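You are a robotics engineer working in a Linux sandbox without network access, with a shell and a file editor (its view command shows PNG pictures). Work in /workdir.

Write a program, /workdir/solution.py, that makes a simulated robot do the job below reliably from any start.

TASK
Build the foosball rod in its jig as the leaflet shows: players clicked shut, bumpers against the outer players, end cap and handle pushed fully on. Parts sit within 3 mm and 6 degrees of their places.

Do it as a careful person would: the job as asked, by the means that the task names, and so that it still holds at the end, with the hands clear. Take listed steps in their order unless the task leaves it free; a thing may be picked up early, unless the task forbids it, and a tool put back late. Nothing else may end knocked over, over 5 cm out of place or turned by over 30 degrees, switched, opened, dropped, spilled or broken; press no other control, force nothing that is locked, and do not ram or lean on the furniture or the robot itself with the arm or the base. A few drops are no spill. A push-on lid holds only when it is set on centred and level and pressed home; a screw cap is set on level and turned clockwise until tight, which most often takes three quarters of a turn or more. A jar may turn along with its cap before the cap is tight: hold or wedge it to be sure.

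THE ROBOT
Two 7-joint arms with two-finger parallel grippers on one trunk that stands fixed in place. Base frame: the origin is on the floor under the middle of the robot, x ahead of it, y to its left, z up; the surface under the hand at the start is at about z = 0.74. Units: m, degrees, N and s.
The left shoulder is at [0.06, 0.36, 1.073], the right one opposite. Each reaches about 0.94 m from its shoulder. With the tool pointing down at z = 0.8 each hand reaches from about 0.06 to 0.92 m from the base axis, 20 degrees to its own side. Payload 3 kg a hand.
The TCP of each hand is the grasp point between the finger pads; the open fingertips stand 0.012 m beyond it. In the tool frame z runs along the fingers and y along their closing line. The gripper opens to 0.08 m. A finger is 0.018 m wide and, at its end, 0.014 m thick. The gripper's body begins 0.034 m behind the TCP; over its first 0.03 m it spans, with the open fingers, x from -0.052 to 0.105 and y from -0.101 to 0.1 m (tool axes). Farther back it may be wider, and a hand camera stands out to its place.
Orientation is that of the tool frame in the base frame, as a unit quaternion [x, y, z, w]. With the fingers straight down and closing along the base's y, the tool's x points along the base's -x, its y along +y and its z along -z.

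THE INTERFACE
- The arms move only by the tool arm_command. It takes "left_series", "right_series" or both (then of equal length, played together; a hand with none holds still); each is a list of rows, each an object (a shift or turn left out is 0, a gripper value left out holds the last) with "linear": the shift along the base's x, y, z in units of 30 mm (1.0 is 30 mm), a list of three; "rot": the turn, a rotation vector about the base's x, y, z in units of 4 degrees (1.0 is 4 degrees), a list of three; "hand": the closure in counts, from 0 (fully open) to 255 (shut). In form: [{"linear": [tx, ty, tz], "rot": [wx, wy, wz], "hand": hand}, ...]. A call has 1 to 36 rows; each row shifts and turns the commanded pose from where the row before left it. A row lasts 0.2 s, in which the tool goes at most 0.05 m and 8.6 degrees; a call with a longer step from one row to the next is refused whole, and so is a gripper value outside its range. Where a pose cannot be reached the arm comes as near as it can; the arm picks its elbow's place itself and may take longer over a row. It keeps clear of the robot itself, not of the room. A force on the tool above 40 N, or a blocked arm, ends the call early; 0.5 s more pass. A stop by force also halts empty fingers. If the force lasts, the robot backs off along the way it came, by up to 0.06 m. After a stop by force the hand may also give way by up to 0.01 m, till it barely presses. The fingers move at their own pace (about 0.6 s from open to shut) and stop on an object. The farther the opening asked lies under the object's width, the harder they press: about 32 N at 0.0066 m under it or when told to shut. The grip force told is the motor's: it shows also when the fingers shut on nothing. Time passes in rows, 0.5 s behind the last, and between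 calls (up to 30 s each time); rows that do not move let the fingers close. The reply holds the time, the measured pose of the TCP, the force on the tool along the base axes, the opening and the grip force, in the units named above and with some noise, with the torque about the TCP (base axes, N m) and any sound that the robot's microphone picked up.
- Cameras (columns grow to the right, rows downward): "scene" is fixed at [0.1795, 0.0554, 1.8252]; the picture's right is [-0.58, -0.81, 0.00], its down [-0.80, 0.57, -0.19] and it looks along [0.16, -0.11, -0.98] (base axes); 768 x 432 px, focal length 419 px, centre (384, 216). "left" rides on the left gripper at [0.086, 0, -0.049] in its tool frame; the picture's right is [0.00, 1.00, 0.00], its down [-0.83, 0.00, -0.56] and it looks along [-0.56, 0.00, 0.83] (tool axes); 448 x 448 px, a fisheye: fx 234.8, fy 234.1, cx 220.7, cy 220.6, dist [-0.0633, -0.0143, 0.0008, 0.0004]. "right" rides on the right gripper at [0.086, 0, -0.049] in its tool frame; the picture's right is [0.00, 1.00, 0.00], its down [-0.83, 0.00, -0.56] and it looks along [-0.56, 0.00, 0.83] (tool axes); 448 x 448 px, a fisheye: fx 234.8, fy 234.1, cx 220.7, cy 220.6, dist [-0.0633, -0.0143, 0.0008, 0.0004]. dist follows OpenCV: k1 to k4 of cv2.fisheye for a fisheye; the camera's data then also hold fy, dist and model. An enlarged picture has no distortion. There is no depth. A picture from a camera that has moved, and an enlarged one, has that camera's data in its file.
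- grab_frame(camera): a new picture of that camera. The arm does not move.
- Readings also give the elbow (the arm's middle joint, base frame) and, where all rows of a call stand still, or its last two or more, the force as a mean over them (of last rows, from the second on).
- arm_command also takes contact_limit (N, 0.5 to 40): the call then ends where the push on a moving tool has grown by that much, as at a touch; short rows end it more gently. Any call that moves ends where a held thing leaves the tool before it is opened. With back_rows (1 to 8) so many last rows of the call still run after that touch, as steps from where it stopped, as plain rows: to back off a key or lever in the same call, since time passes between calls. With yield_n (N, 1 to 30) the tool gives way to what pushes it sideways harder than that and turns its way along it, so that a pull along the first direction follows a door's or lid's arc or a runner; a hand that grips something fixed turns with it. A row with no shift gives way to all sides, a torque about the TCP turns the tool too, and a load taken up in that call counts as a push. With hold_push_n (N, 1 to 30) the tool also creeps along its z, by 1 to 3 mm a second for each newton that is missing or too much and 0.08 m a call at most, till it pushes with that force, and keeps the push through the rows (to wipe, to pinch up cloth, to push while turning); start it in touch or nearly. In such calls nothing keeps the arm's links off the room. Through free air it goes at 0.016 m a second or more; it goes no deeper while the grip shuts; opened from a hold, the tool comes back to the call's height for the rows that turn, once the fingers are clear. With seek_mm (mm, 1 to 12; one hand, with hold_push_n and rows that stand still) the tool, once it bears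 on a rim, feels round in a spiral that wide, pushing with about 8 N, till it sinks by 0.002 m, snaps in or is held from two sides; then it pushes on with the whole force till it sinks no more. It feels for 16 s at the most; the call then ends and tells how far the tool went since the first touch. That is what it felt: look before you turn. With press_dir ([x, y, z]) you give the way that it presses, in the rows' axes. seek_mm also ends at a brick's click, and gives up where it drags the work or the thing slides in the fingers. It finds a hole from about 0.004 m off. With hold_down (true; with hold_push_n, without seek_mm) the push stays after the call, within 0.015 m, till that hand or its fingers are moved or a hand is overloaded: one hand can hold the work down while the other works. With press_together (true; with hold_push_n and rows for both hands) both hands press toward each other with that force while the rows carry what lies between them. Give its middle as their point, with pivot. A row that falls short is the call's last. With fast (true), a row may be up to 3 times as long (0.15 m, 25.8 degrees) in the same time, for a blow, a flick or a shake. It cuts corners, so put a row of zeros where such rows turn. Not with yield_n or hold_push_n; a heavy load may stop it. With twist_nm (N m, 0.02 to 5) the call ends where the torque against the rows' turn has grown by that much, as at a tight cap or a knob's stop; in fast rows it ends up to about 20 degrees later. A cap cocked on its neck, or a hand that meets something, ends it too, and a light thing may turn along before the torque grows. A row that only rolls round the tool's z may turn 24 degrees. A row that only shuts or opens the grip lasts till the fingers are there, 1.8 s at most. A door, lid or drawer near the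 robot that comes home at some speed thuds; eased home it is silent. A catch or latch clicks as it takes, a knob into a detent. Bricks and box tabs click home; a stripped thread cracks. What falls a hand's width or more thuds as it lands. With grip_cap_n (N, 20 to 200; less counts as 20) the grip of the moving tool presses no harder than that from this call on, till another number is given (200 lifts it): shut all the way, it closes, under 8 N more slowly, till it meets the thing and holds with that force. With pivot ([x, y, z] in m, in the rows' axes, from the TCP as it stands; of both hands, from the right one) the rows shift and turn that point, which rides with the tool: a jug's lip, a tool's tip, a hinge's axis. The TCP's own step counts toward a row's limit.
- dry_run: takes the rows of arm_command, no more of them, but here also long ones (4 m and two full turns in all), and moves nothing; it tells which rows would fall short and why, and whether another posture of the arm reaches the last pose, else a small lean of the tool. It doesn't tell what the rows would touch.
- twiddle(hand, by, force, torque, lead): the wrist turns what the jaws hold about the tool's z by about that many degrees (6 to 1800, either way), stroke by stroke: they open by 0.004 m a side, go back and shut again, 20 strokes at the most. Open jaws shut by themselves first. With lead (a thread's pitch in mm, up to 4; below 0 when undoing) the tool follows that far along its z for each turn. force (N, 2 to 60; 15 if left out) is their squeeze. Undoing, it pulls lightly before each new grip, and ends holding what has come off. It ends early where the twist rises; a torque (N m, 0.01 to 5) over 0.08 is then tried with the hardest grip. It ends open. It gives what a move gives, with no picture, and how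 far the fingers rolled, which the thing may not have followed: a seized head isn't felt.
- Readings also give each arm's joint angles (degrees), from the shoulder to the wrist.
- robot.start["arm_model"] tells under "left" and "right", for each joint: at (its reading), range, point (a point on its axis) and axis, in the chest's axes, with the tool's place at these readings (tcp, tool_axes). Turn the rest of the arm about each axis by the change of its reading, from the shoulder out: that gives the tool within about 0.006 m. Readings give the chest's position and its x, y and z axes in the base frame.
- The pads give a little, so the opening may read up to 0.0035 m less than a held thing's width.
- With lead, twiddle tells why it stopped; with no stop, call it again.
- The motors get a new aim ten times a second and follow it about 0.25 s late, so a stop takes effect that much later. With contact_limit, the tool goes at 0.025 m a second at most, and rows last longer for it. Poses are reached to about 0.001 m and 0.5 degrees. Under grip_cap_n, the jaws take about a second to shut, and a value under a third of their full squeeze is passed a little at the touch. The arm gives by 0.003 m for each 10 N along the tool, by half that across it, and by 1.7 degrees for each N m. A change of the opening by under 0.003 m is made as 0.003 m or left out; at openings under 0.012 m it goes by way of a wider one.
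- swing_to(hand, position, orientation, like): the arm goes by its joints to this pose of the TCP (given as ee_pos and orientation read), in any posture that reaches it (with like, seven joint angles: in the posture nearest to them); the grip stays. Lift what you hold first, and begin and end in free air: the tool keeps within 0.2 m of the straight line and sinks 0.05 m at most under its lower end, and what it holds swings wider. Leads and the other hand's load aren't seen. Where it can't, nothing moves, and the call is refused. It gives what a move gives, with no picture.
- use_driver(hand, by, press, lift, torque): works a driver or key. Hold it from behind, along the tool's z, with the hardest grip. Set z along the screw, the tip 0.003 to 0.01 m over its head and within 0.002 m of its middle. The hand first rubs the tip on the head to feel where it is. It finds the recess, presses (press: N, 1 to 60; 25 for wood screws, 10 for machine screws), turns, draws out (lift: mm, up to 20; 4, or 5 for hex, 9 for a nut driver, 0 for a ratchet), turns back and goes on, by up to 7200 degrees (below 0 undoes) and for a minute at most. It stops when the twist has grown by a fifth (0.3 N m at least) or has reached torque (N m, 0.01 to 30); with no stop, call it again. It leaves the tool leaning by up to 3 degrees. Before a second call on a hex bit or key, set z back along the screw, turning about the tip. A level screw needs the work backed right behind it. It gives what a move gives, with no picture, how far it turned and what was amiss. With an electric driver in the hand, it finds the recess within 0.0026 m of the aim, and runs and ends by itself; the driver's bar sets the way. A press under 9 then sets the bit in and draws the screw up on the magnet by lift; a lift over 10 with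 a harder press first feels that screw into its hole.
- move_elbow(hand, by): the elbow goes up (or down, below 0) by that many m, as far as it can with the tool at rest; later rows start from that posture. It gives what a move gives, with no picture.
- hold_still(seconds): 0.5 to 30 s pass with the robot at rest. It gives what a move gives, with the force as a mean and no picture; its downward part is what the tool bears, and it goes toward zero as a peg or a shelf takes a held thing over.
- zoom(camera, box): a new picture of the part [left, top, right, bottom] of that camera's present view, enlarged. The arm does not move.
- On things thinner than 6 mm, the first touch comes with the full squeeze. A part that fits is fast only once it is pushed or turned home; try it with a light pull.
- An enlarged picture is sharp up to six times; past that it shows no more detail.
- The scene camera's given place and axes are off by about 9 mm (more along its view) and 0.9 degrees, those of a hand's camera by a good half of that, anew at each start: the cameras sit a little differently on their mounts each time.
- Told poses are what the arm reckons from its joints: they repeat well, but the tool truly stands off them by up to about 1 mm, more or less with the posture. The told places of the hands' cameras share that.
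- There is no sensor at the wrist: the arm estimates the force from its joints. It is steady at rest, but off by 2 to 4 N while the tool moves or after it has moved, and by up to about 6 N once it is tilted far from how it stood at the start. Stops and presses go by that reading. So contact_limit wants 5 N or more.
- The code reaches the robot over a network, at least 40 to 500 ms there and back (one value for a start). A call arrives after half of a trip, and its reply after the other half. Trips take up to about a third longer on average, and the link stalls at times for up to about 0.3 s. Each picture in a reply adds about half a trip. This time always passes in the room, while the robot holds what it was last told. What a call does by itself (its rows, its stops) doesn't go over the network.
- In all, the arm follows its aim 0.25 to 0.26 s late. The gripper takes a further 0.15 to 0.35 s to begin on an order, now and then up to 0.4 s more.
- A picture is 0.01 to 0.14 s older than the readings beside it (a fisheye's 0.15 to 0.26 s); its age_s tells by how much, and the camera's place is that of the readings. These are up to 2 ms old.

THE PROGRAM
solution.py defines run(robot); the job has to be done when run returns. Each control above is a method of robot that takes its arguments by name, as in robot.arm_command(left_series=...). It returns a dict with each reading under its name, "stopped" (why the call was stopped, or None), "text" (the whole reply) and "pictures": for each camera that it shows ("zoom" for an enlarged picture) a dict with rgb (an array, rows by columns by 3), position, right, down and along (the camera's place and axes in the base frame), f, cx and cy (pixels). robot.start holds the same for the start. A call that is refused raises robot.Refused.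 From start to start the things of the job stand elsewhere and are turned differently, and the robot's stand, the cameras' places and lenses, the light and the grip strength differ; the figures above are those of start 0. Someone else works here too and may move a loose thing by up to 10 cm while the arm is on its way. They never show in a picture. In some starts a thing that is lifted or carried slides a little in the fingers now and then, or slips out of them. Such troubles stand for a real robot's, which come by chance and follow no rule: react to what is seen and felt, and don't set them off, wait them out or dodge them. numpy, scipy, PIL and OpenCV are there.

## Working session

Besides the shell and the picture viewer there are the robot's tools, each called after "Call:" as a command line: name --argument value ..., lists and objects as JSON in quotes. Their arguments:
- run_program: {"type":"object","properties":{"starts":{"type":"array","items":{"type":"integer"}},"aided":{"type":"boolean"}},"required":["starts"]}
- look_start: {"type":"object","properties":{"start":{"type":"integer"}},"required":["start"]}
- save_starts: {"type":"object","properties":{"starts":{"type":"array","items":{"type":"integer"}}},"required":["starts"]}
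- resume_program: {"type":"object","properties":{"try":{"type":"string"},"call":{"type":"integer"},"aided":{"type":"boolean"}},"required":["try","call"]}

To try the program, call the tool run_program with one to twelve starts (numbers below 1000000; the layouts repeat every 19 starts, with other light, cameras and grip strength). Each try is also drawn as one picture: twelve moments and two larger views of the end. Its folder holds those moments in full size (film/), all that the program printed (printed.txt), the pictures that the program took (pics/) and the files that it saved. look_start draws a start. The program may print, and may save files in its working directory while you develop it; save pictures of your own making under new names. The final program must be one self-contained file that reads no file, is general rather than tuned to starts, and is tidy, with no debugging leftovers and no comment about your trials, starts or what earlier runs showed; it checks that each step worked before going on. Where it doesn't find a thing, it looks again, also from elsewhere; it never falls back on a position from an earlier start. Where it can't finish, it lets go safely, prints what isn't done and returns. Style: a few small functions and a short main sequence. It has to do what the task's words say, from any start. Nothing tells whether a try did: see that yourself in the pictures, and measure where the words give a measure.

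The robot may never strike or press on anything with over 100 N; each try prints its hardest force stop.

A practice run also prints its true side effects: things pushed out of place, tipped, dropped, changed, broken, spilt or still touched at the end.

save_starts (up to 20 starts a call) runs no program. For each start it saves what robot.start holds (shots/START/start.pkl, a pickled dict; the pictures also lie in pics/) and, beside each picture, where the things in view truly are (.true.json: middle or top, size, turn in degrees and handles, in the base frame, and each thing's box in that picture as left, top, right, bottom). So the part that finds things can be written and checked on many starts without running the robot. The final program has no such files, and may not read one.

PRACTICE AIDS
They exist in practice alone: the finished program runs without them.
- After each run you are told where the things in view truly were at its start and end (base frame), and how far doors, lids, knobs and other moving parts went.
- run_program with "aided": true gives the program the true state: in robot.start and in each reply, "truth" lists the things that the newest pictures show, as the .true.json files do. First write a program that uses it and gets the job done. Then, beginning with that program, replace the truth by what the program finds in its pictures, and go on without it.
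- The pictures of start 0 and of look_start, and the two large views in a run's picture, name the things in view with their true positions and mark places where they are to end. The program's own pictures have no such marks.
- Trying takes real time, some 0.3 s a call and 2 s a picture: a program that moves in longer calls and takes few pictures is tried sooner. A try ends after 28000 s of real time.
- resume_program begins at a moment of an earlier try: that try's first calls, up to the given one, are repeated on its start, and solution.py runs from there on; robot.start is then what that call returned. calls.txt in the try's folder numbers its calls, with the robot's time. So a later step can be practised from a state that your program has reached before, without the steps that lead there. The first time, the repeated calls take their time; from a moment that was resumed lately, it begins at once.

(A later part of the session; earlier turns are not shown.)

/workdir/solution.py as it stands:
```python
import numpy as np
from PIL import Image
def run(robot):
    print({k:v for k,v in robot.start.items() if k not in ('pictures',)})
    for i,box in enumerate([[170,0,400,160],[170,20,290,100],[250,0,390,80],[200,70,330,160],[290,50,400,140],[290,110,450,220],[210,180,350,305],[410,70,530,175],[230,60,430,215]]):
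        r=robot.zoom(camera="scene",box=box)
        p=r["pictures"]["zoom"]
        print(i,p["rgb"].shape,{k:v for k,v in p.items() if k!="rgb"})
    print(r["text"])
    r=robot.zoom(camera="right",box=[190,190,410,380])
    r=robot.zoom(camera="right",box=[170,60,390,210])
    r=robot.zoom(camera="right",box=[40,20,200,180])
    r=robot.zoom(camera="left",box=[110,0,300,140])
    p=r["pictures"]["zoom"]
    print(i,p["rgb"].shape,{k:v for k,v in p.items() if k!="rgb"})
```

View /workdir/pics/all0.png

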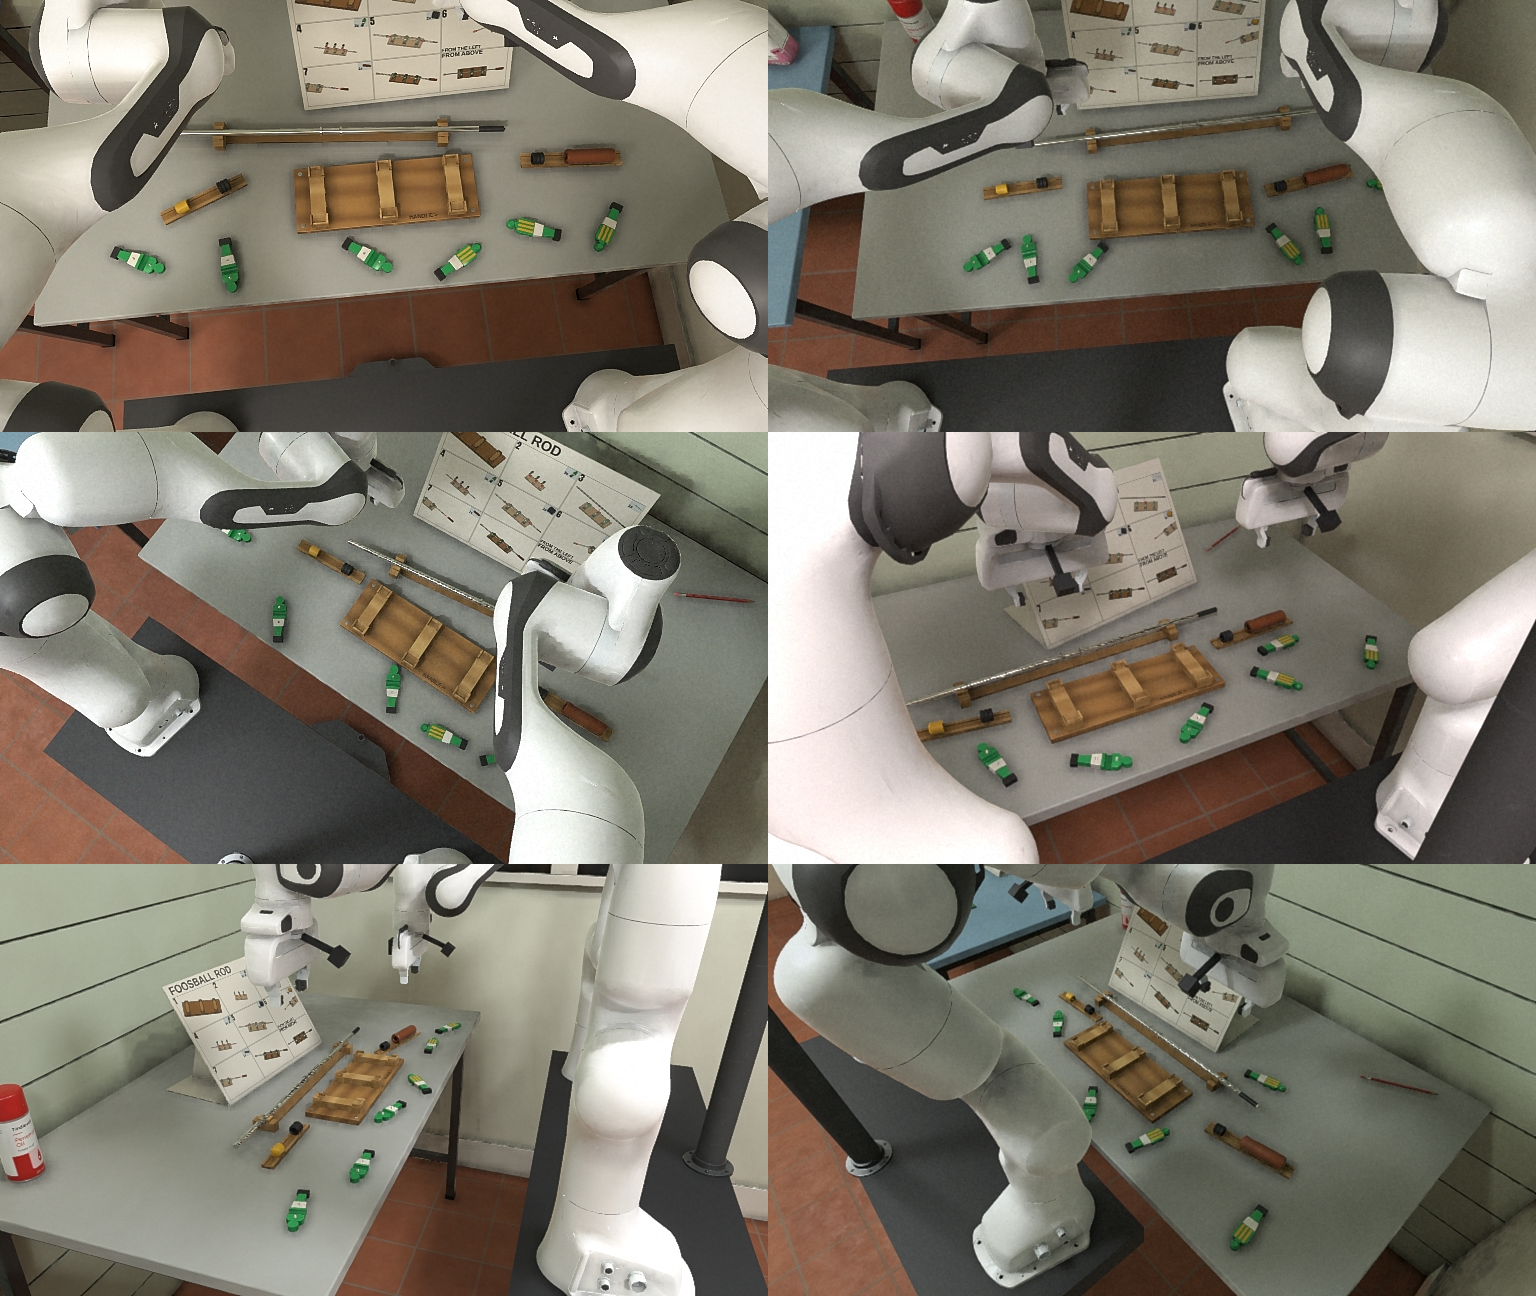

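View /workdir/pics/all1.png

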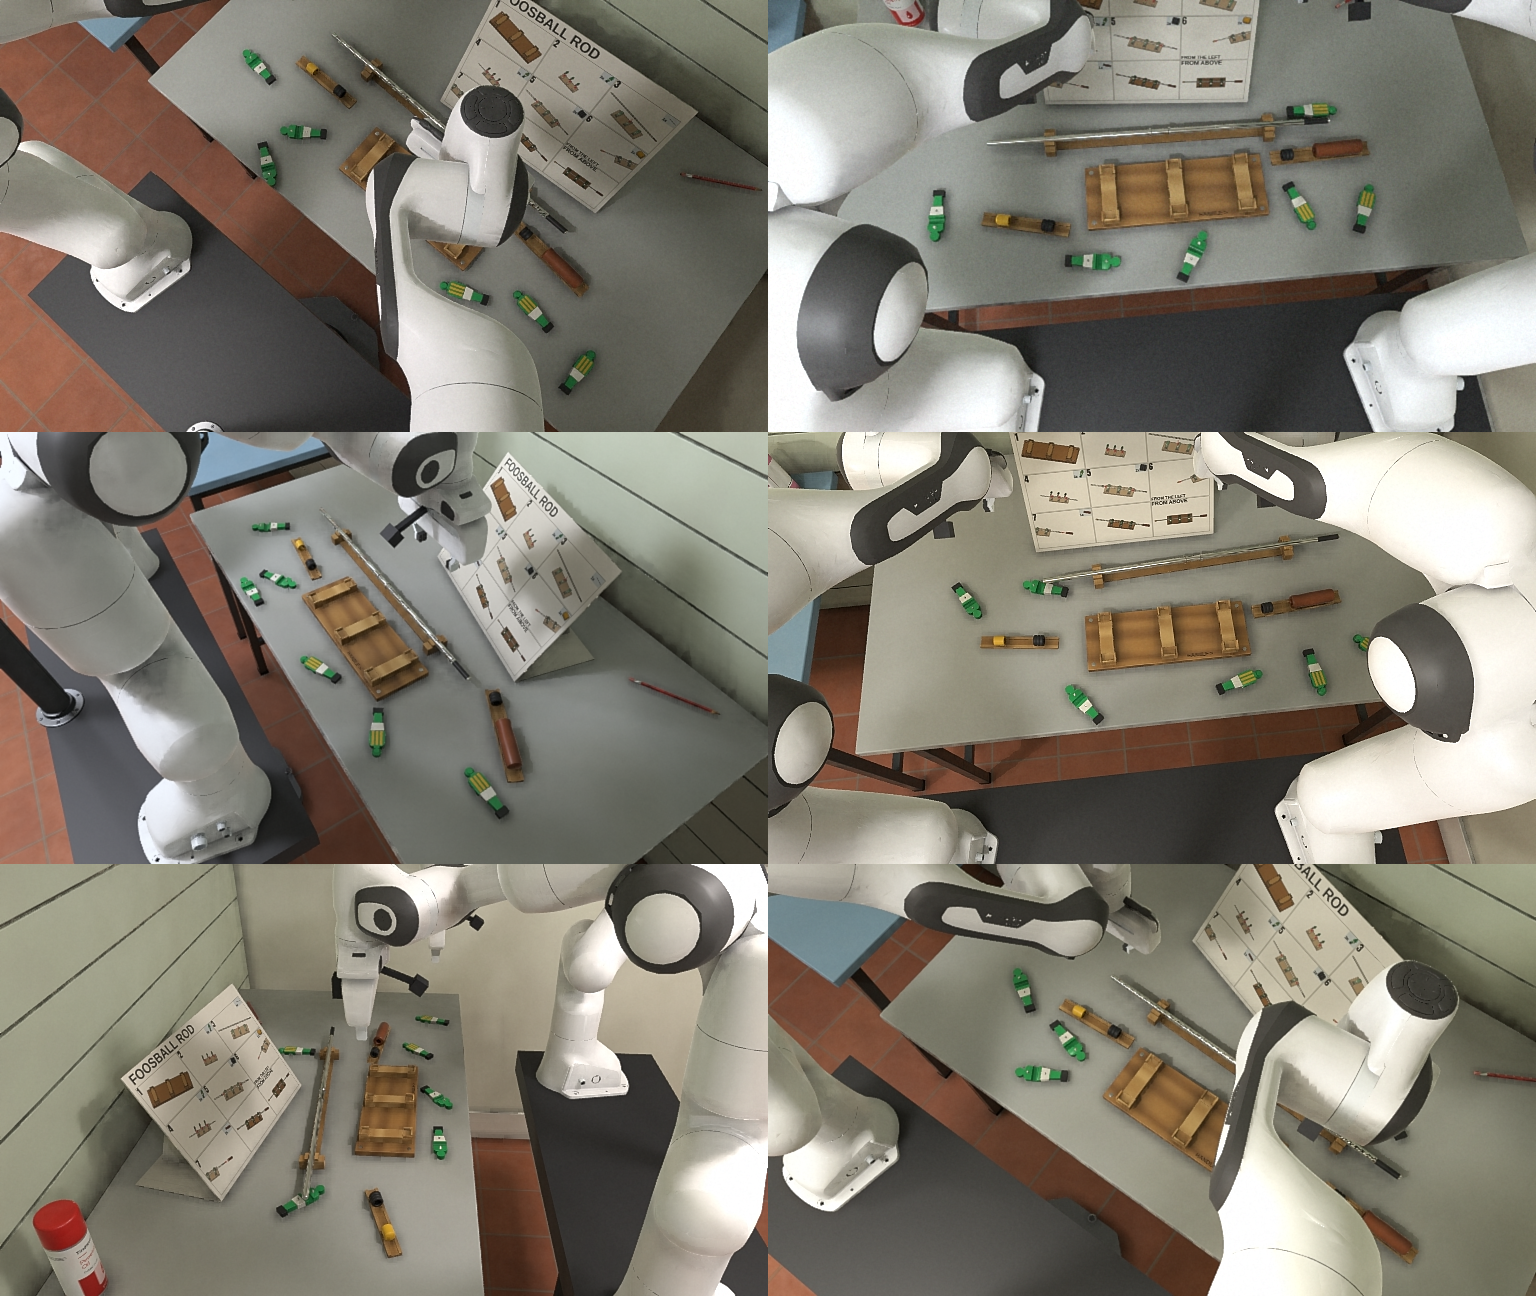

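View /workdir/pics/all2.png

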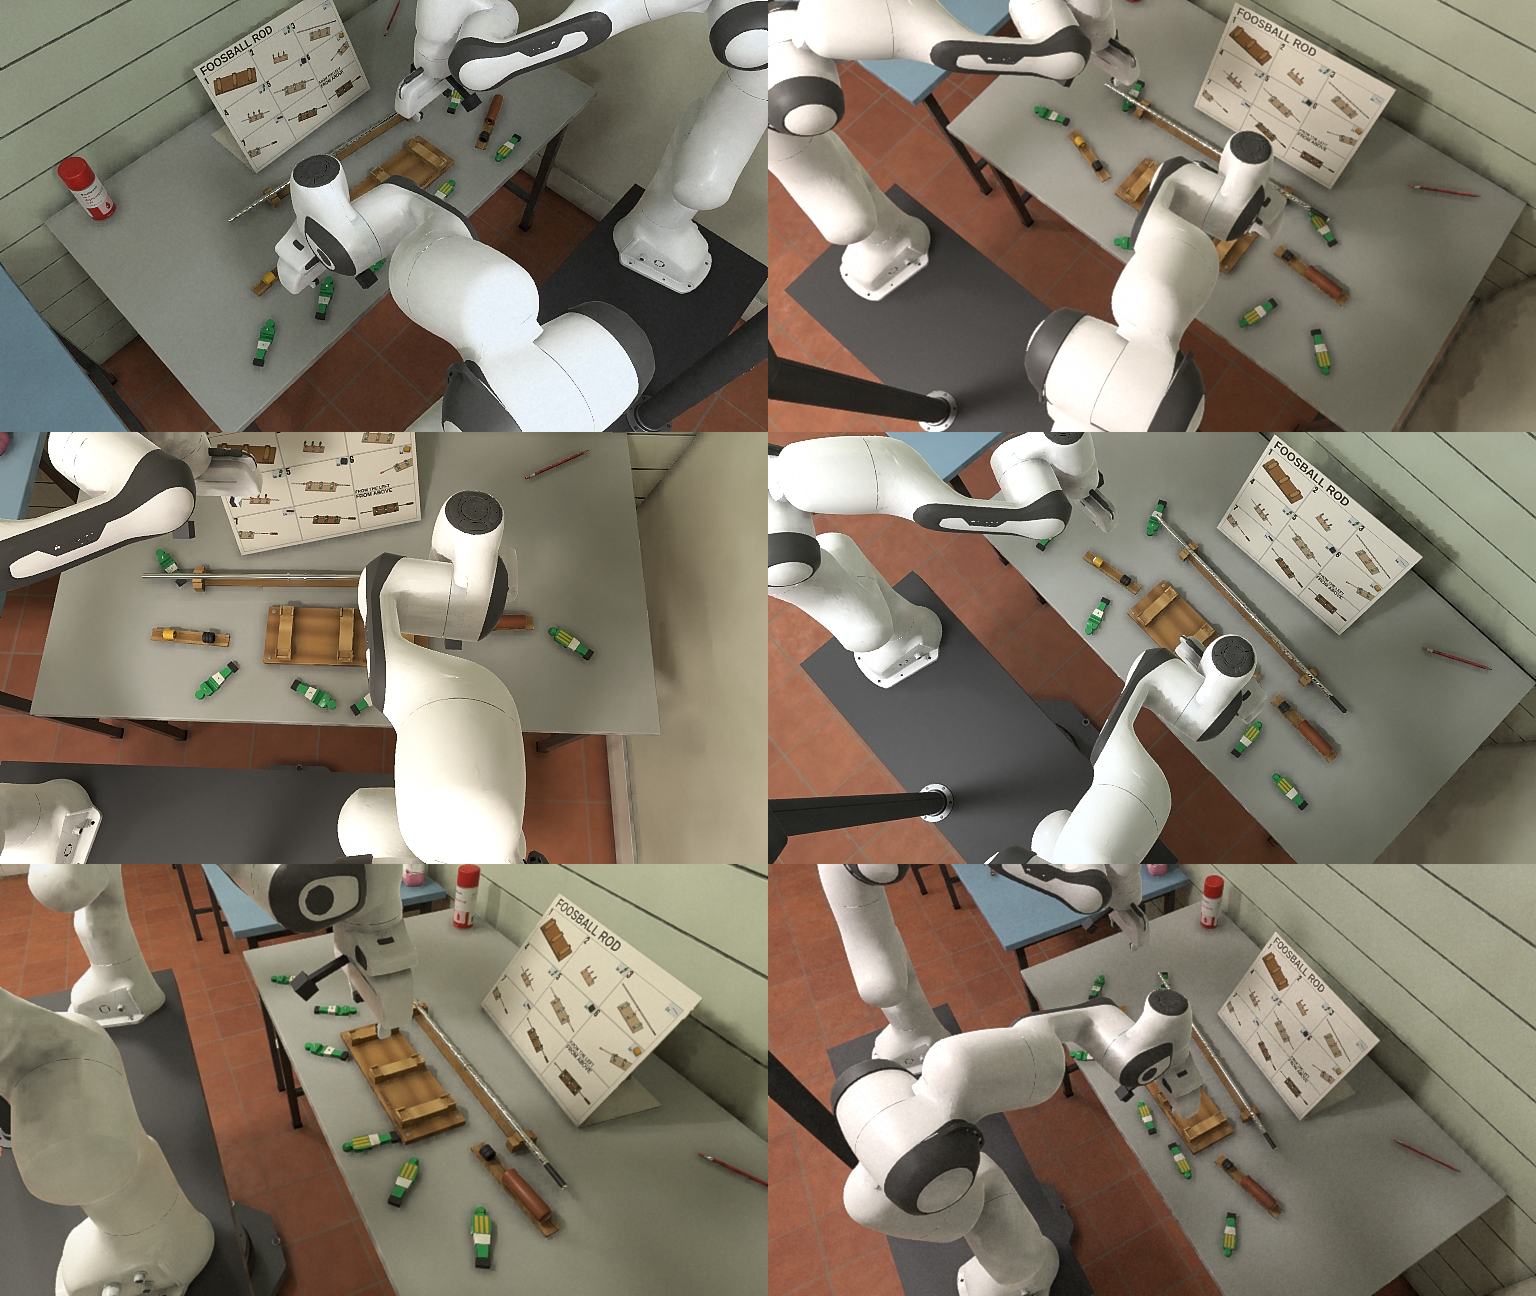

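```bash
cd /workdir; cat > tab.py <<'EOF'
import json,pickle,numpy as np
def truth(i):
    seen={}
    for c in ['scene','left','right']:
        for t in json.load(open(f'shots/{i}/pics/000_{c}.true.json'))['things']:
            seen[(t['name'],tuple(t['centre']))]=t
    return list(seen.values())
if __name__=='__main__':
  for i in range(19):
    s=pickle.load(open(f'shots/{i}/start.pkl','rb'))
    print(i,'L',s['left_ee_pos'],'R',s['right_ee_pos'],'cam',s['pictures']['scene']['position'],s['pictures']['scene']['f'])
    T=truth(i)
    for n in ['player back','striped player front','steel rod','rubber bumper','end cap','rod handle','short parts rest','long parts rest','leaflet']:
        print('   ',n[:14].ljust(14),' | '.join('%.3f %.3f %.3f %4d'%(*t['centre'],t['yaw']) for t in T if t['name']==n))
    print('   other',set(t['name'] for t in T)-set(['player back','striped player front','steel rod','rubber bumper','end cap','rod handle','short parts rest','long parts rest','leaflet','rod rest']))
EOF
python3 tab.py
```

```text
0 L [0.6566, 0.2157, 1.0549] R [0.532, -0.2715, 1.0919] cam [0.1795 0.0554 1.8252] 419.2
    player back    0.372 0.227 0.748  -76 | 0.554 0.283 0.748   89 | 0.402 0.117 0.748   98
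    striped player 0.438 -0.432 0.745  -66 | 0.384 -0.354 0.745  -79 | 0.447 -0.560 0.745 -161
    steel rod      0.625 -0.127 0.768    3
    rubber bumper  0.523 0.117 0.757   95 | 0.526 -0.379 0.757    9
    end cap        0.516 0.203 0.756  -85
    rod handle     0.543 -0.480 0.760  100
    short parts re 0.520 0.161 0.744  -85
    long parts res 0.538 -0.448 0.744  -81
    leaflet        0.803 -0.090 0.873  -97
   other {'lid'}
1 L [0.5763, 0.3045, 1.0808] R [0.6533, -0.1709, 1.0853] cam [0.1222 0.0682 1.847 ] 593.5
    player back    0.378 0.046 0.748  143 | 0.386 0.305 0.748   97 | 0.410 0.471 0.748  155
    striped player 0.390 -0.416 0.745   56 | 0.400 -0.274 0.745  -20 | 0.353 -0.123 0.745 -150
    steel rod      0.629 0.095 0.768   -4
    rubber bumper  0.538 0.308 0.757  113 | 0.539 -0.303 0.757   -3
    end cap        0.504 0.388 0.756  -67
    rod handle     0.533 -0.405 0.760   88
    short parts re 0.521 0.349 0.744  -67
    long parts res 0.535 -0.373 0.744  -93
    leaflet        0.793 -0.062 0.873  -88
   other set()
2 L [0.5214, 0.0317, 1.0432] R [0.5095, -0.4663, 1.0906] cam [ 0.0304 -0.1215  1.8136] 539.4
    player back    0.334 -0.019 0.748   43 | 0.352 0.100 0.748  -82 | 0.366 0.190 0.748   30
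    striped player 0.339 -0.433 0.745  121 | 0.364 -0.519 0.745  -92 | 0.458 -0.688 0.745   -5
    steel rod      0.624 -0.260 0.768    3
    rubber bumper  0.518 0.070 0.757   95 | 0.467 -0.442 0.757   10
    end cap        0.511 0.157 0.756  -85
    rod handle     0.486 -0.543 0.760  101
    short parts re 0.515 0.115 0.744  -85
    long parts res 0.480 -0.511 0.744  -80
    leaflet        0.800 -0.220 0.873  -90
   other set()
3 L [0.5766, 0.1984, 1.0026] R [0.5412, -0.2444, 1.0844] cam [ 0.1989 -0.1376  1.9425] 555.9
    player back    0.331 -0.052 0.748  -60 | 0.320 0.244 0.748  -57 | 0.428 0.463 0.748 -173
    striped player 0.309 -0.197 0.745   11 | 0.358 -0.554 0.745  135 | 0.345 -0.326 0.745 -134
    steel rod      0.596 -0.125 0.768    8
    rubber bumper  0.497 0.182 0.757   94 | 0.498 -0.320 0.757    2
    end cap        0.492 0.269 0.756  -86
    rod handle     0.503 -0.422 0.760   93
    short parts re 0.494 0.227 0.744  -86
    long parts res 0.502 -0.390 0.744  -88
    leaflet        0.801 -0.069 0.873  -87
   other set()
4 L [0.5196, 0.0784, 0.9935] R [0.4642, -0.3373, 1.0302] cam [-0.271   0.2767  1.5152] 593.5
    player back    0.370 -0.124 0.748   34 | 0.429 0.223 0.748  -74 | 0.359 0.062 0.748  152
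    striped player 0.408 -0.325 0.745  128 | 0.395 -0.551 0.745   48 | 0.496 -0.394 0.745 -175
    steel rod      0.622 0.019 0.768    2
    rubber bumper  0.534 0.211 0.757   83 | 0.554 -0.298 0.757    3
    end cap        0.544 0.298 0.756  -97
    rod handle     0.560 -0.400 0.760   95
    short parts re 0.539 0.256 0.744  -97
    long parts res 0.559 -0.368 0.744  -87
    leaflet        0.827 -0.129 0.873  -76
   other set()
5 L [0.5907, 0.2465, 1.0902] R [0.5204, -0.2643, 0.9913] cam [0.1292 1.1158 1.39  ] 593.5
    player back    0.487 0.002 0.748  -19 | 0.473 0.224 0.748    2 | 0.531 0.384 0.748   14
    striped player 0.463 -0.160 0.745 -139 | 0.475 -0.560 0.745  150 | 0.492 -0.409 0.745 -178
    steel rod      0.717 -0.071 0.768    0
    rubber bumper  0.646 0.153 0.757   90 | 0.608 -0.334 0.757  -17
    end cap        0.645 0.239 0.756  -90
    rod handle     0.580 -0.433 0.760   75
    short parts re 0.645 0.198 0.744  -90
    long parts res 0.589 -0.401 0.744 -107
    leaflet        0.915 -0.133 0.873  -97
   other set()
6 L [0.4069, 0.0527, 1.0734] R [0.46, -0.3757, 1.0535] cam [-0.0658 -0.7702  1.5395] 444.4
    player back    0.264 -0.189 0.748  135 | 0.369 0.103 0.748  -36 | 0.366 0.269 0.748    7
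    striped player 0.304 -0.623 0.745   97 | 0.622 -0.411 0.745 -164 | 0.299 -0.352 0.745 -103
    steel rod      0.527 -0.118 0.768    0
    rubber bumper  0.462 0.082 0.757   94 | 0.425 -0.441 0.757   12
    end cap        0.457 0.169 0.756  -86
    rod handle     0.446 -0.541 0.760  103
    short parts re 0.460 0.127 0.744  -86
    long parts res 0.440 -0.509 0.744  -78
    leaflet        0.691 -0.049 0.873  -87
   other set()
7 L [0.5591, 0.4006, 1.0723] R [0.4785, -0.0808, 1.0594] cam [ 0.21   -0.1564  1.897 ] 547.5
    player back    0.448 0.293 0.748   35 | 0.341 0.303 0.748  146 | 0.501 0.482 0.748   -8
    striped player 0.400 -0.203 0.745   21 | 0.425 -0.477 0.745  -91 | 0.462 -0.334 0.745   -9
    steel rod      0.649 0.053 0.768   -3
    rubber bumper  0.572 0.292 0.757   88 | 0.580 -0.226 0.757   -7
    end cap        0.574 0.379 0.756  -92
    rod handle     0.570 -0.328 0.760   85
    short parts re 0.573 0.337 0.744  -92
    long parts res 0.574 -0.295 0.744  -97
    leaflet        0.806 -0.101 0.873  -88
   other set()
8 L [0.521, 0.2237, 1.0169] R [0.6021, -0.2623, 1.0403] cam [-0.0188  0.0942  1.8054] 565.7
    player back    0.266 -0.019 0.748 -121 | 0.391 0.464 0.748   87 | 0.272 0.170 0.748  173
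    striped player 0.347 -0.239 0.745  110 | 0.554 -0.301 0.745  177 | 0.332 -0.363 0.745 -115
    steel rod      0.521 0.020 0.768   -1
    rubber bumper  0.347 0.250 0.757   77 | 0.453 -0.228 0.757    2
    end cap        0.367 0.334 0.756 -103
    rod handle     0.457 -0.331 0.760   93
    short parts re 0.357 0.294 0.744 -103
    long parts res 0.456 -0.298 0.744  -88
    leaflet        0.698 0.032 0.873  -94
   other {'pencil'}
9 L [0.5486, 0.2011, 1.0645] R [0.5483, -0.2647, 1.0224] cam [ 0.1054 -0.8003  1.583 ] 495.9
    player back    0.363 0.112 0.748 -150 | 0.432 0.319 0.748   62 | 0.290 0.110 0.748    2
    striped player 0.348 -0.386 0.745  147 | 0.324 -0.189 0.745   23 | 0.448 -0.588 0.745    1
    steel rod      0.568 -0.051 0.768   -1
    rubber bumper  0.451 0.107 0.757   83 | 0.584 -0.452 0.757  -27
    end cap        0.463 0.193 0.756  -97
    rod handle     0.538 -0.544 0.760   64
    short parts re 0.457 0.152 0.744  -97
    long parts res 0.553 -0.515 0.744 -117
    leaflet        0.793 -0.252 0.873 -103
   other {'lid'}
10 L [0.5852, 0.2416, 1.0706] R [0.5893, -0.2577, 1.0646] cam [-0.0021 -0.0292  1.8153] 537.2
    player back    0.314 0.089 0.748  -51 | 0.582 0.336 0.748  123 | 0.595 0.161 0.748  -18
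    striped player 0.328 -0.242 0.745 -164 | 0.331 -0.404 0.745   96 | 0.365 -0.540 0.745  -49
    steel rod      0.623 -0.180 0.768    4
    rubber bumper  0.463 0.176 0.757   83 | 0.486 -0.327 0.757    5
    end cap        0.473 0.262 0.756  -97
    rod handle     0.496 -0.429 0.760   97
    short parts re 0.468 0.220 0.744  -97
    long parts res 0.493 -0.397 0.744  -85
    leaflet        0.793 -0.030 0.873  -89
   other {'lid'}
11 L [0.527, 0.0232, 1.0928] R [0.4024, -0.4093, 1.0601] cam [0.4244 0.9406 1.5603] 593.5
    player back    0.386 -0.246 0.748   40 | 0.381 -0.074 0.748    4 | 0.649 0.119 0.748  134
    striped player 0.440 -0.470 0.745 -131 | 0.399 -0.652 0.745 -107 | 0.770 -0.448 0.745  -93
    steel rod      0.660 -0.206 0.768    4
    rubber bumper  0.504 0.119 0.757  109 | 0.553 -0.434 0.757   -6
    end cap        0.475 0.201 0.756  -71
    rod handle     0.542 -0.536 0.760   85
    short parts re 0.489 0.161 0.744  -71
    long parts res 0.546 -0.504 0.744  -96
    leaflet        0.859 -0.093 0.873 -101
   other set()
12 L [0.5687, 0.1343, 0.9932] R [0.5073, -0.3079, 1.0805] cam [ 0.1544 -0.2383  1.8458] 588.3
    player back    0.352 0.152 0.748   31 | 0.440 0.152 0.748  164 | 0.477 0.300 0.748  -34
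    striped player 0.683 -0.455 0.745  -38 | 0.340 -0.367 0.745   64 | 0.349 -0.523 0.745 -157
    steel rod      0.587 -0.181 0.768   -2
    rubber bumper  0.507 0.085 0.757   93 | 0.477 -0.446 0.757   -4
    end cap        0.502 0.172 0.756  -87
    rod handle     0.471 -0.548 0.760   87
    short parts re 0.505 0.130 0.744  -87
    long parts res 0.473 -0.516 0.744  -94
    leaflet        0.801 -0.151 0.873 -110
   other {'lid'}
13 L [0.4291, 0.2826, 1.0036] R [0.5297, -0.1058, 1.0589] cam [-0.0125  0.5847  1.9587] 593.5
    player back    0.511 0.432 0.748 -146 | 0.479 0.109 0.748   12 | 0.495 0.271 0.748 -145
    striped player 0.466 -0.358 0.745    5 | 0.494 -0.127 0.745 -175 | 0.678 -0.399 0.745 -157
    steel rod      0.766 -0.041 0.768   -6
    rubber bumper  0.622 0.242 0.757   91 | 0.529 -0.337 0.757   23
    end cap        0.620 0.329 0.756  -89
    rod handle     0.571 -0.431 0.760  115
    short parts re 0.621 0.287 0.744  -89
    long parts res 0.558 -0.401 0.744  -67
    leaflet        
   other set()
14 L [0.5806, 0.1154, 1.0905] R [0.5209, -0.2773, 0.992] cam [ 0.0579 -0.4515  2.1351] 593.5
    player back    0.558 0.305 0.748   13 | 0.739 0.170 0.748  101 | 0.410 -0.100 0.748   32
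    striped player 0.451 -0.434 0.745   71 | 0.726 -0.439 0.745  -24 | 0.466 -0.598 0.745  137
    steel rod      0.728 -0.100 0.768    2
    rubber bumper  0.514 0.105 0.757   72 | 0.609 -0.412 0.757   -3
    end cap        0.540 0.188 0.756 -108
    rod handle     0.604 -0.514 0.760   88
    short parts re 0.528 0.148 0.744 -108
    long parts res 0.606 -0.482 0.744  -93
    leaflet        0.917 -0.188 0.873  -88
   other set()
15 L [0.5644, 0.0083, 1.0967] R [0.4363, -0.3921, 1.0104] cam [ 0.0952 -0.2977  1.8619] 540.4
    player back    0.318 -0.138 0.748  153 | 0.342 0.073 0.748   45 | 0.603 0.208 0.748  -50
    striped player 0.317 -0.262 0.745 -144 | 0.452 -0.682 0.745  -35 | 0.603 -0.520 0.745   85
    steel rod      0.577 -0.085 0.768    1
    rubber bumper  0.435 0.096 0.757   87 | 0.483 -0.435 0.757    3
    end cap        0.440 0.183 0.756  -93
    rod handle     0.490 -0.537 0.760   95
    short parts re 0.438 0.141 0.744  -93
    long parts res 0.488 -0.505 0.744  -87
    leaflet        0.782 -0.129 0.873  -76
   other set()
16 L [0.5268, 0.1898, 1.0497] R [0.4637, -0.2687, 1.0145] cam [ 0.2378 -0.3157  2.195 ] 593.5
    player back    0.423 0.072 0.748  109 | 0.717 0.162 0.748  115 | 0.488 0.321 0.748  -77
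    striped player 0.412 -0.224 0.745   50 | 0.479 -0.407 0.745  -84 | 0.463 -0.561 0.745   -1
    steel rod      0.703 -0.185 0.768   -2
    rubber bumper  0.539 0.088 0.757  101 | 0.597 -0.414 0.757   -1
    end cap        0.523 0.174 0.756  -79
    rod handle     0.596 -0.517 0.760   90
    short parts re 0.531 0.132 0.744  -79
    long parts res 0.597 -0.484 0.744  -91
    leaflet        
   other set()
17 L [0.539, 0.0957, 1.0162] R [0.4391, -0.2827, 1.0304] cam [ 0.2195 -0.8487  1.4641] 498.2
    player back    0.436 -0.017 0.748   45 | 0.442 0.297 0.748   60 | 0.506 0.119 0.748 -116
    striped player 0.427 -0.294 0.745   81 | 0.450 -0.396 0.745  -47 | 0.516 -0.538 0.745  -29
    steel rod      0.680 -0.188 0.768   -1
    rubber bumper  0.624 0.132 0.757   96 | 0.605 -0.409 0.757    5
    end cap        0.615 0.218 0.756  -84
    rod handle     0.615 -0.511 0.760   97
    short parts re 0.620 0.177 0.744  -84
    long parts res 0.612 -0.479 0.744  -85
    leaflet        
   other set()
18 L [0.6176, 0.1663, 1.0585] R [0.4678, -0.269, 1.0276] cam [ 0.1245 -0.7586  1.9756] 525.0
    player back    0.442 0.089 0.748   52 | 0.590 0.313 0.748  -47 | 0.783 0.215 0.748  153
    striped player 0.496 -0.323 0.745  174 | 0.494 -0.540 0.745  139 | 0.486 -0.169 0.745  -11
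    steel rod      0.747 -0.087 0.768   -5
    rubber bumper  0.564 0.090 0.757   65 | 0.589 -0.394 0.757   12
    end cap        0.601 0.168 0.756 -115
    rod handle     0.611 -0.494 0.760  103
    short parts re 0.583 0.131 0.744 -115
    long parts res 0.605 -0.463 0.744  -78
    leaflet        
   other set()
```

```bash
mkdir -p /workdir/dev; cd /workdir; cat > dev/base0.py <<'EOF'
import numpy as np, cv2, pickle
from scipy.spatial.transform import Rotation as Rot
DOWN = Rot.from_quat([0,1,0,0])
def down(yaw=0, pitch=0, roll=0):
    return Rot.from_euler('z',yaw,degrees=True)*Rot.from_euler('y',pitch,degrees=True)*Rot.from_euler('x',roll,degrees=True)*DOWN
class Bot:
    def __init__(s,robot):
        s.r=robot; s.last=robot.start
    def pos(s,h): return np.array(s.last[h+'_ee_pos'])
    def rot(s,h): return Rot.from_quat(s.last[h+'_orientation'])
    def force(s,h): return np.array(s.last[h+'_contact_force'])
    def show(s,h,tag=''):
        r=s.last
        e=(s.rot(h)*DOWN.inv()).as_euler('xyz',degrees=True)
        print(tag,'t=%.1f'%r['time'],h,r[h+'_ee_pos'],np.round(e,2),'F',r[h+'_contact_force'],'T',r[h+'_ft_torque'],'w',r[h+'_gripper_width'],r[h+'_grip_force'],'stop',r['stopped'],list(r.get('pictures',{})), [l for l in r['text'].split('\n') if not l.startswith(('left_','right_','chest','time'))])
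    def rows(s,p0,r0,p,r,step=0.04,astep=8,hand=None):
        d=np.array(p)-p0; w=np.degrees((r*r0.inv()).as_rotvec())
        n=int(max(1,np.ceil(np.linalg.norm(d)/step),np.ceil(np.linalg.norm(w)/astep)))
        rows=[{'linear':(d/n/0.03).tolist(),'rot':(w/n/4).tolist()} for _ in range(n)]
        if hand is not None:
            for x in rows: x['hand']=hand
        return rows
    def go(s,h,p=None,r=None,step=0.04,hand=None,**kw):
        p0,r0=s.pos(h),s.rot(h)
        rows=s.rows(p0,r0,p0 if p is None else p,r0 if r is None else r,step,hand=hand)
        for i in range(0,len(rows),36):
            s.last=s.r.arm_command(**{h+'_series':rows[i:i+36]},**kw)
            if s.last['stopped']: break
        return s.last
    def grip(s,h,w,**kw):
        s.last=s.r.arm_command(**{h+'_series':[{'hand':float(np.clip(255*(1-w/0.08),0,255))}]},**kw)
    def zoom_at(s,cam,P,half):
        pic=s.r.grab_frame(camera=cam)['pictures'][cam] if False else None
        h=cam
        R=s.rot(h); c=s.pos(h)+R.apply([0.086,0,-0.049])
        ax=np.array([R.apply([0,1,0]),R.apply([-.827,0,-.562]),R.apply([-.562,0,.827])])
        v=ax@(np.array(P)-c); th=np.arctan2(np.hypot(v[0],v[1]),v[2])
        td=th*(1-0.0633*th**2-0.0143*th**4+0.0008*th**6+0.0004*th**8)
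        u=np.array([220.7,220.6])+234.5*td*v[:2]/np.hypot(v[0],v[1])
        box=[int(u[0]-half),int(u[1]-half),int(u[0]+half),int(u[1]+half)]
        box=[int(np.clip(b,0,448)) for b in box]
        r=s.r.zoom(camera=cam,box=box); p=r['pictures']['zoom']
        print('zoom',box,{k:v for k,v in p.items() if k!='rgb'},r['text'][-80:])
        return p
EOF
cat dev/base0.py > solution.py; cat >> solution.py <<'EOF'
def run(robot):
    b=Bot(robot)
    b.go('left',[0.5,0.35,1.05]); b.show('left')
    b.go('right',[0.66,-0.09,1.03],down(0,-15)); b.show('right')
    print(b.last['text'])
    for box in [[120,130,330,340],[230,220,320,310],[180,220,270,310],[120,220,210,310],[230,170,320,260],[180,170,270,260],[120,170,210,260],[230,120,320,210],[180,120,270,210],[120,120,210,210]]:
        robot.zoom(camera='right',box=box)
EOF
```

```text
(no output)
```

Call:
run_program --starts '[0]'

```text
start 0: the program ran to its end; ended at 5 s after 12 calls; force stops 0; side effects: none; picture: runs/003_start0/film.png
truly, at the start (base frame, m): player back middle [0.372, 0.227, 0.748], turned -76.0 degrees; player back middle [0.554, 0.283, 0.748], turned 89.0 degrees; player back middle [0.402, 0.117, 0.748], turned 98.0 degrees; steel rod middle [0.625, -0.127, 0.768], turned 3.0 degrees; rubber bumper middle [0.523, 0.117, 0.757], turned 95.0 degrees; rubber bumper middle [0.526, -0.379, 0.757], turned 9.0 degrees; end cap middle [0.516, 0.203, 0.756], turned -85.0 degrees; striped player front middle [0.438, -0.432, 0.745], turned -66.0 degrees; striped player front middle [0.384, -0.354, 0.745], turned -79.0 degrees; striped player front middle [0.447, -0.56, 0.745], turned -161.0 degrees; rod handle middle [0.543, -0.48, 0.76], turned 100.0 degrees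; short parts rest middle [0.52, 0.161, 0.744], turned -85.0 degrees; rod rest middle [0.625, -0.127, 0.754], turned -87.0 degrees; long parts rest middle [0.538, -0.448, 0.744], turned -81.0 degrees; lid middle [0.97, 0.39, 0.893], turned -80.0 degrees; leaflet middle [0.803, -0.09, 0.873], turned -97.0 degrees
truly, at the end (base frame, m): player back middle [0.372, 0.227, 0.748], turned -76.0 degrees; player back middle [0.554, 0.283, 0.748], turned 89.0 degrees; player back middle [0.402, 0.117, 0.748], turned 98.0 degrees; steel rod middle [0.625, -0.127, 0.768], turned 3.0 degrees; rubber bumper middle [0.523, 0.117, 0.757], turned 95.0 degrees; rubber bumper middle [0.526, -0.379, 0.757], turned 9.0 degrees; end cap middle [0.516, 0.203, 0.756], turned -85.0 degrees; striped player front middle [0.438, -0.432, 0.745], turned -66.0 degrees; striped player front middle [0.384, -0.354, 0.745], turned -79.0 degrees; striped player front middle [0.447, -0.56, 0.745], turned -161.0 degrees; rod handle middle [0.543, -0.48, 0.76], turned 100.0 degrees; leaflet middle [0.803, -0.09, 0.873], turned -97.0 degrees; rod rest middle [0.625, -0.127, 0.754], turned -87.0 degrees; short parts rest middle [0.52, 0.161, 0.744], turned -85.0 degrees
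 t=1.8 left [0.4997, 0.3497, 1.0498] [-0.11 -0.11 -0.11] F [1.8, -2.2, 0.1] T [0.35, 0.09, 0.02] w 0.08 0.0 stop None [] ["left joints allow a turn about the tool's z of: [220.0, -120.0]"]
 t=3.6 right [0.6593, -0.0895, 1.0319] [ -0.15 -14.93   0.25] F [-0.6, -1.8, -2.0] T [0.09, -0.15, -0.08] w 0.08 0.0 stop None [] ["right joints allow a turn about the tool's z of: [90.0, -270.0]"]
time: 3.6
left_ee_pos: [0.4999, 0.3494, 1.0503]
left_orientation: [0.0, 1.0, 0.001, 0.0]
left_contact_force: [0.9, -2.4, 0.9]
left_ft_torque: [0.36, 0.18, 0.2]
left_gripper_width: 0.08
left_grip_force: 0.0
left_joint angles: [2.7, -17.1, -1.3, 140.4, -0.5, 56.6, 1.7]
left_elbow: [0.046, 0.363, 1.3991]
right_ee_pos: [0.6593, -0.0895, 1.0319]
right_orientation: [-0.002, 0.992, -0.001, 0.13]
right_contact_force: [-0.6, -1.8, -2.0]
right_ft_torque: [0.09, -0.15, -0.08]
right_gripper_width: 0.08
right_grip_force: 0.0
right_joint angles: [14.3, 15.0, 11.8, 109.0, -13.8, 43.6, 34.1]
right_elbow: [0.211, -0.3038, 1.3569]
right joints allow a turn about the tool's z of: [90.0, -270.0]
chest position: [-0.0001, -0.0002, 1.0732]
chest axes: [[1.0, 0.0, 0.0003], [0.0, 1.0, 0.0002], [-0.0003, -0.0002, 1.0]]
```

```bash
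cd /workdir; cat > dev/mont.py <<'EOF'
import sys
from PIL import Image, ImageDraw
# usage: mont.py out cols [rot180] files...
out=sys.argv[1]; cols=int(sys.argv[2]); fs=sys.argv[3:]
rot=False; sc=1
while fs[0].startswith('-'):
    if fs[0]=='-r': rot=True
    else: sc=float(fs[0][1:])
    fs=fs[1:]
ims=[Image.open(f).convert('RGB') for f in fs]
if rot: ims=[i.rotate(180) for i in ims]
if sc!=1: ims=[i.resize((int(i.width*sc),int(i.height*sc)),Image.LANCZOS) for i in ims]
w=max(i.width for i in ims); h=max(i.height for i in ims)
rows=(len(ims)+cols-1)//cols
W=Image.new('RGB',(w*cols,h*rows)); d=ImageDraw.Draw(W)
for k,i in enumerate(ims):
    W.paste(i,((k%cols)*w,(k//cols)*h)); d.text(((k%cols)*w+3,(k//cols)*h+3),fs[k].split('/')[-1],fill=(255,0,255))
W.save(out)
EOF
ls runs/003_start0/pics; python3 dev/mont.py pics/m.png 3 -r $(ls runs/003_start0/pics/*zoom.png | tail -9)
```

```text
000_left.json
000_left.png
000_right.json
000_right.png
000_scene.json
000_scene.png
003_zoom.json
003_zoom.png
004_zoom.json
004_zoom.png
005_zoom.json
005_zoom.png
006_zoom.json
006_zoom.png
007_zoom.json
007_zoom.png
008_zoom.json
008_zoom.png
009_zoom.json
009_zoom.png
010_zoom.json
010_zoom.png
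011_zoom.json
011_zoom.png
012_zoom.json
012_zoom.png
```

View /workdir/pics/m.png

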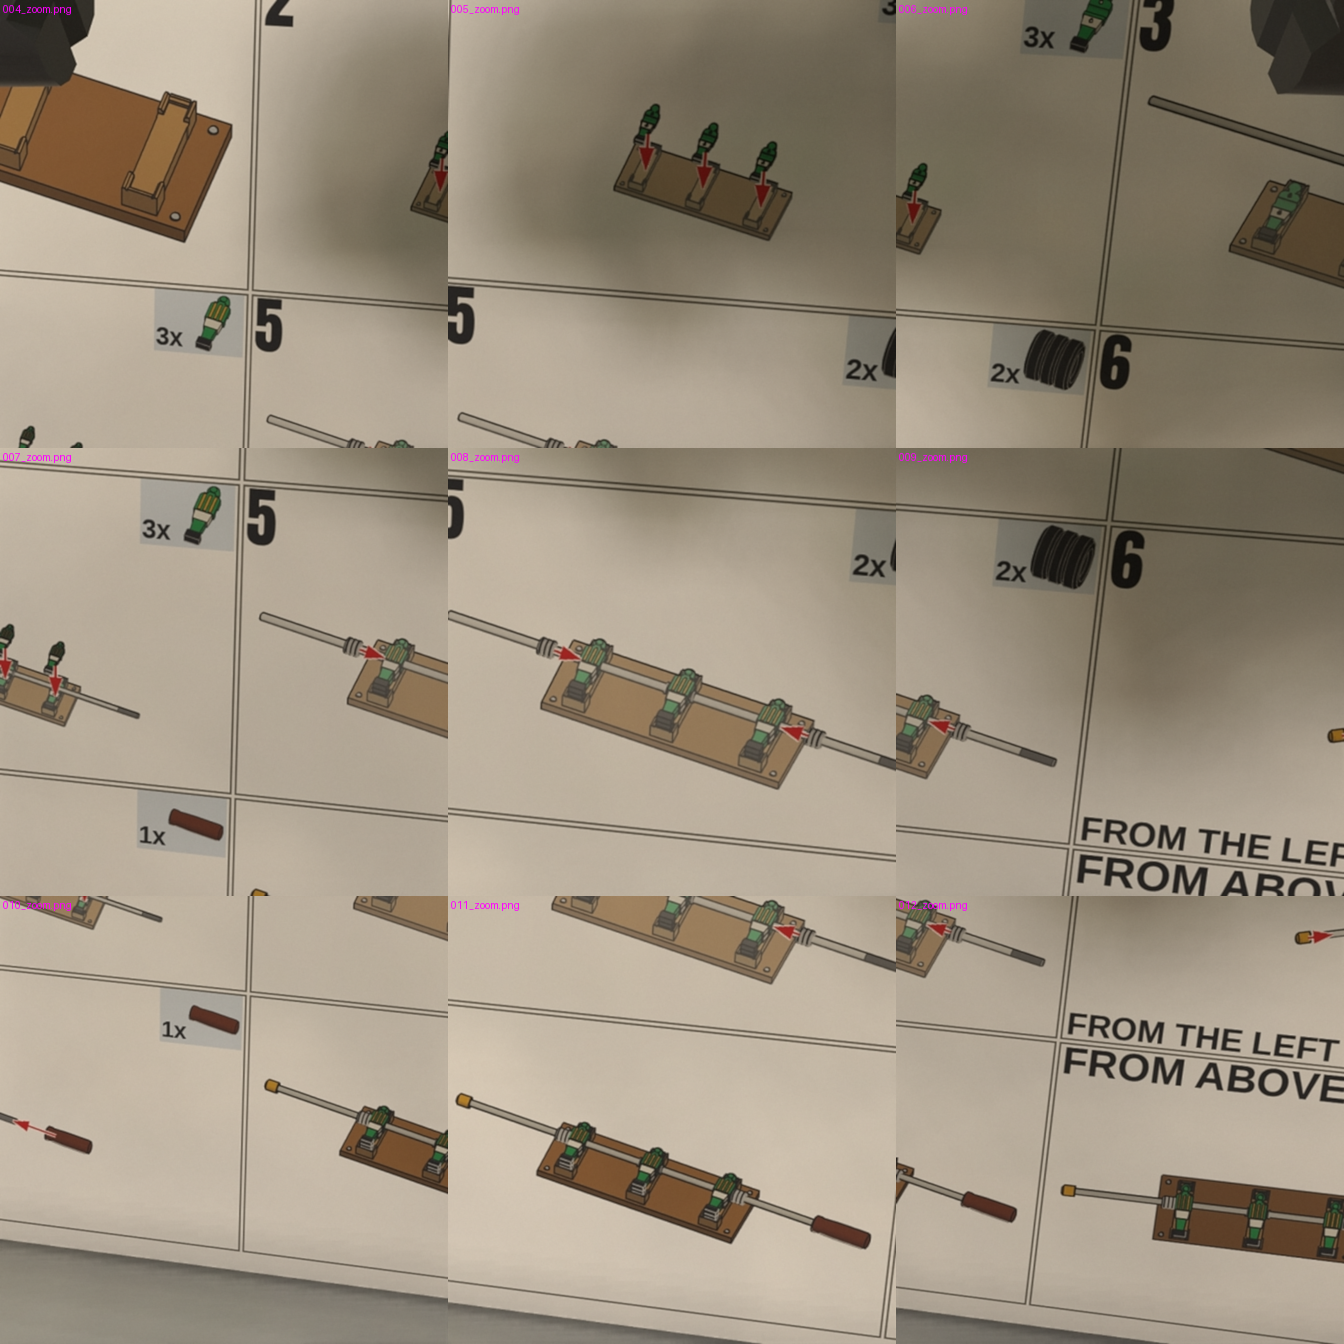

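```bash
cd /workdir; cat dev/base0.py > solution.py; cat >> solution.py <<'EOF'
def run(robot):
    b=Bot(robot)
    b.go('left',[0.5,0.35,1.05]); b.show('left')
    b.go('right',[0.68,-0.22,1.04],down(0,-15)); b.show('right')
    b.zoom_at('right',[0.835,-0.24,0.93],50)
    b.zoom_at('right',[0.79,-0.23,0.86],50)
    b.go('right',[0.53,-0.13,0.88],down(0,20)); b.show('right')
    robot.grab_frame(camera='right')
    b.zoom_at('right',[0.5,-0.13,0.77],100)
    b.zoom_at('right',[0.55,-0.13,0.77],45)
    b.zoom_at('right',[0.45,-0.13,0.77],45)
    b.go('right',[0.53,-0.25,0.84],down(60,0)); b.show('right')
    robot.grab_frame(camera='right')
    b.zoom_at('right',[0.5,-0.13,0.77],80)
    b.go('right',[0.53,-0.33,0.88],down(0,0)); b.show('right')
    b.go('right',[0.42,-0.37,0.82],down(0,0)); b.show('right')
    robot.grab_frame(camera='right')
    b.zoom_at('right',[0.384,-0.354,0.745],100)
    b.zoom_at('right',[0.438,-0.432,0.745],80)
    b.go('right',[0.53,-0.33,0.83],down(-80,0)); b.show('right')
    robot.grab_frame(camera='right')
    b.zoom_at('right',[0.53,-0.41,0.755],60)
    b.go('left',[0.43,0.12,0.82],down(0,0)); b.show('left')
    robot.grab_frame(camera='left')
    b.zoom_at('left',[0.402,0.117,0.75],110)
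    b.go('left',[0.41,0.16,0.80],down(-90,0)); b.show('left')
    b.zoom_at('left',[0.402,0.117,0.75],80)
    b.go('left',[0.52,0.13,0.82],down(90,0)); b.show('left')
    b.zoom_at('left',[0.516,0.203,0.756],45)
    b.zoom_at('left',[0.523,0.117,0.757],45)
EOF
```

```text
(no output)
```

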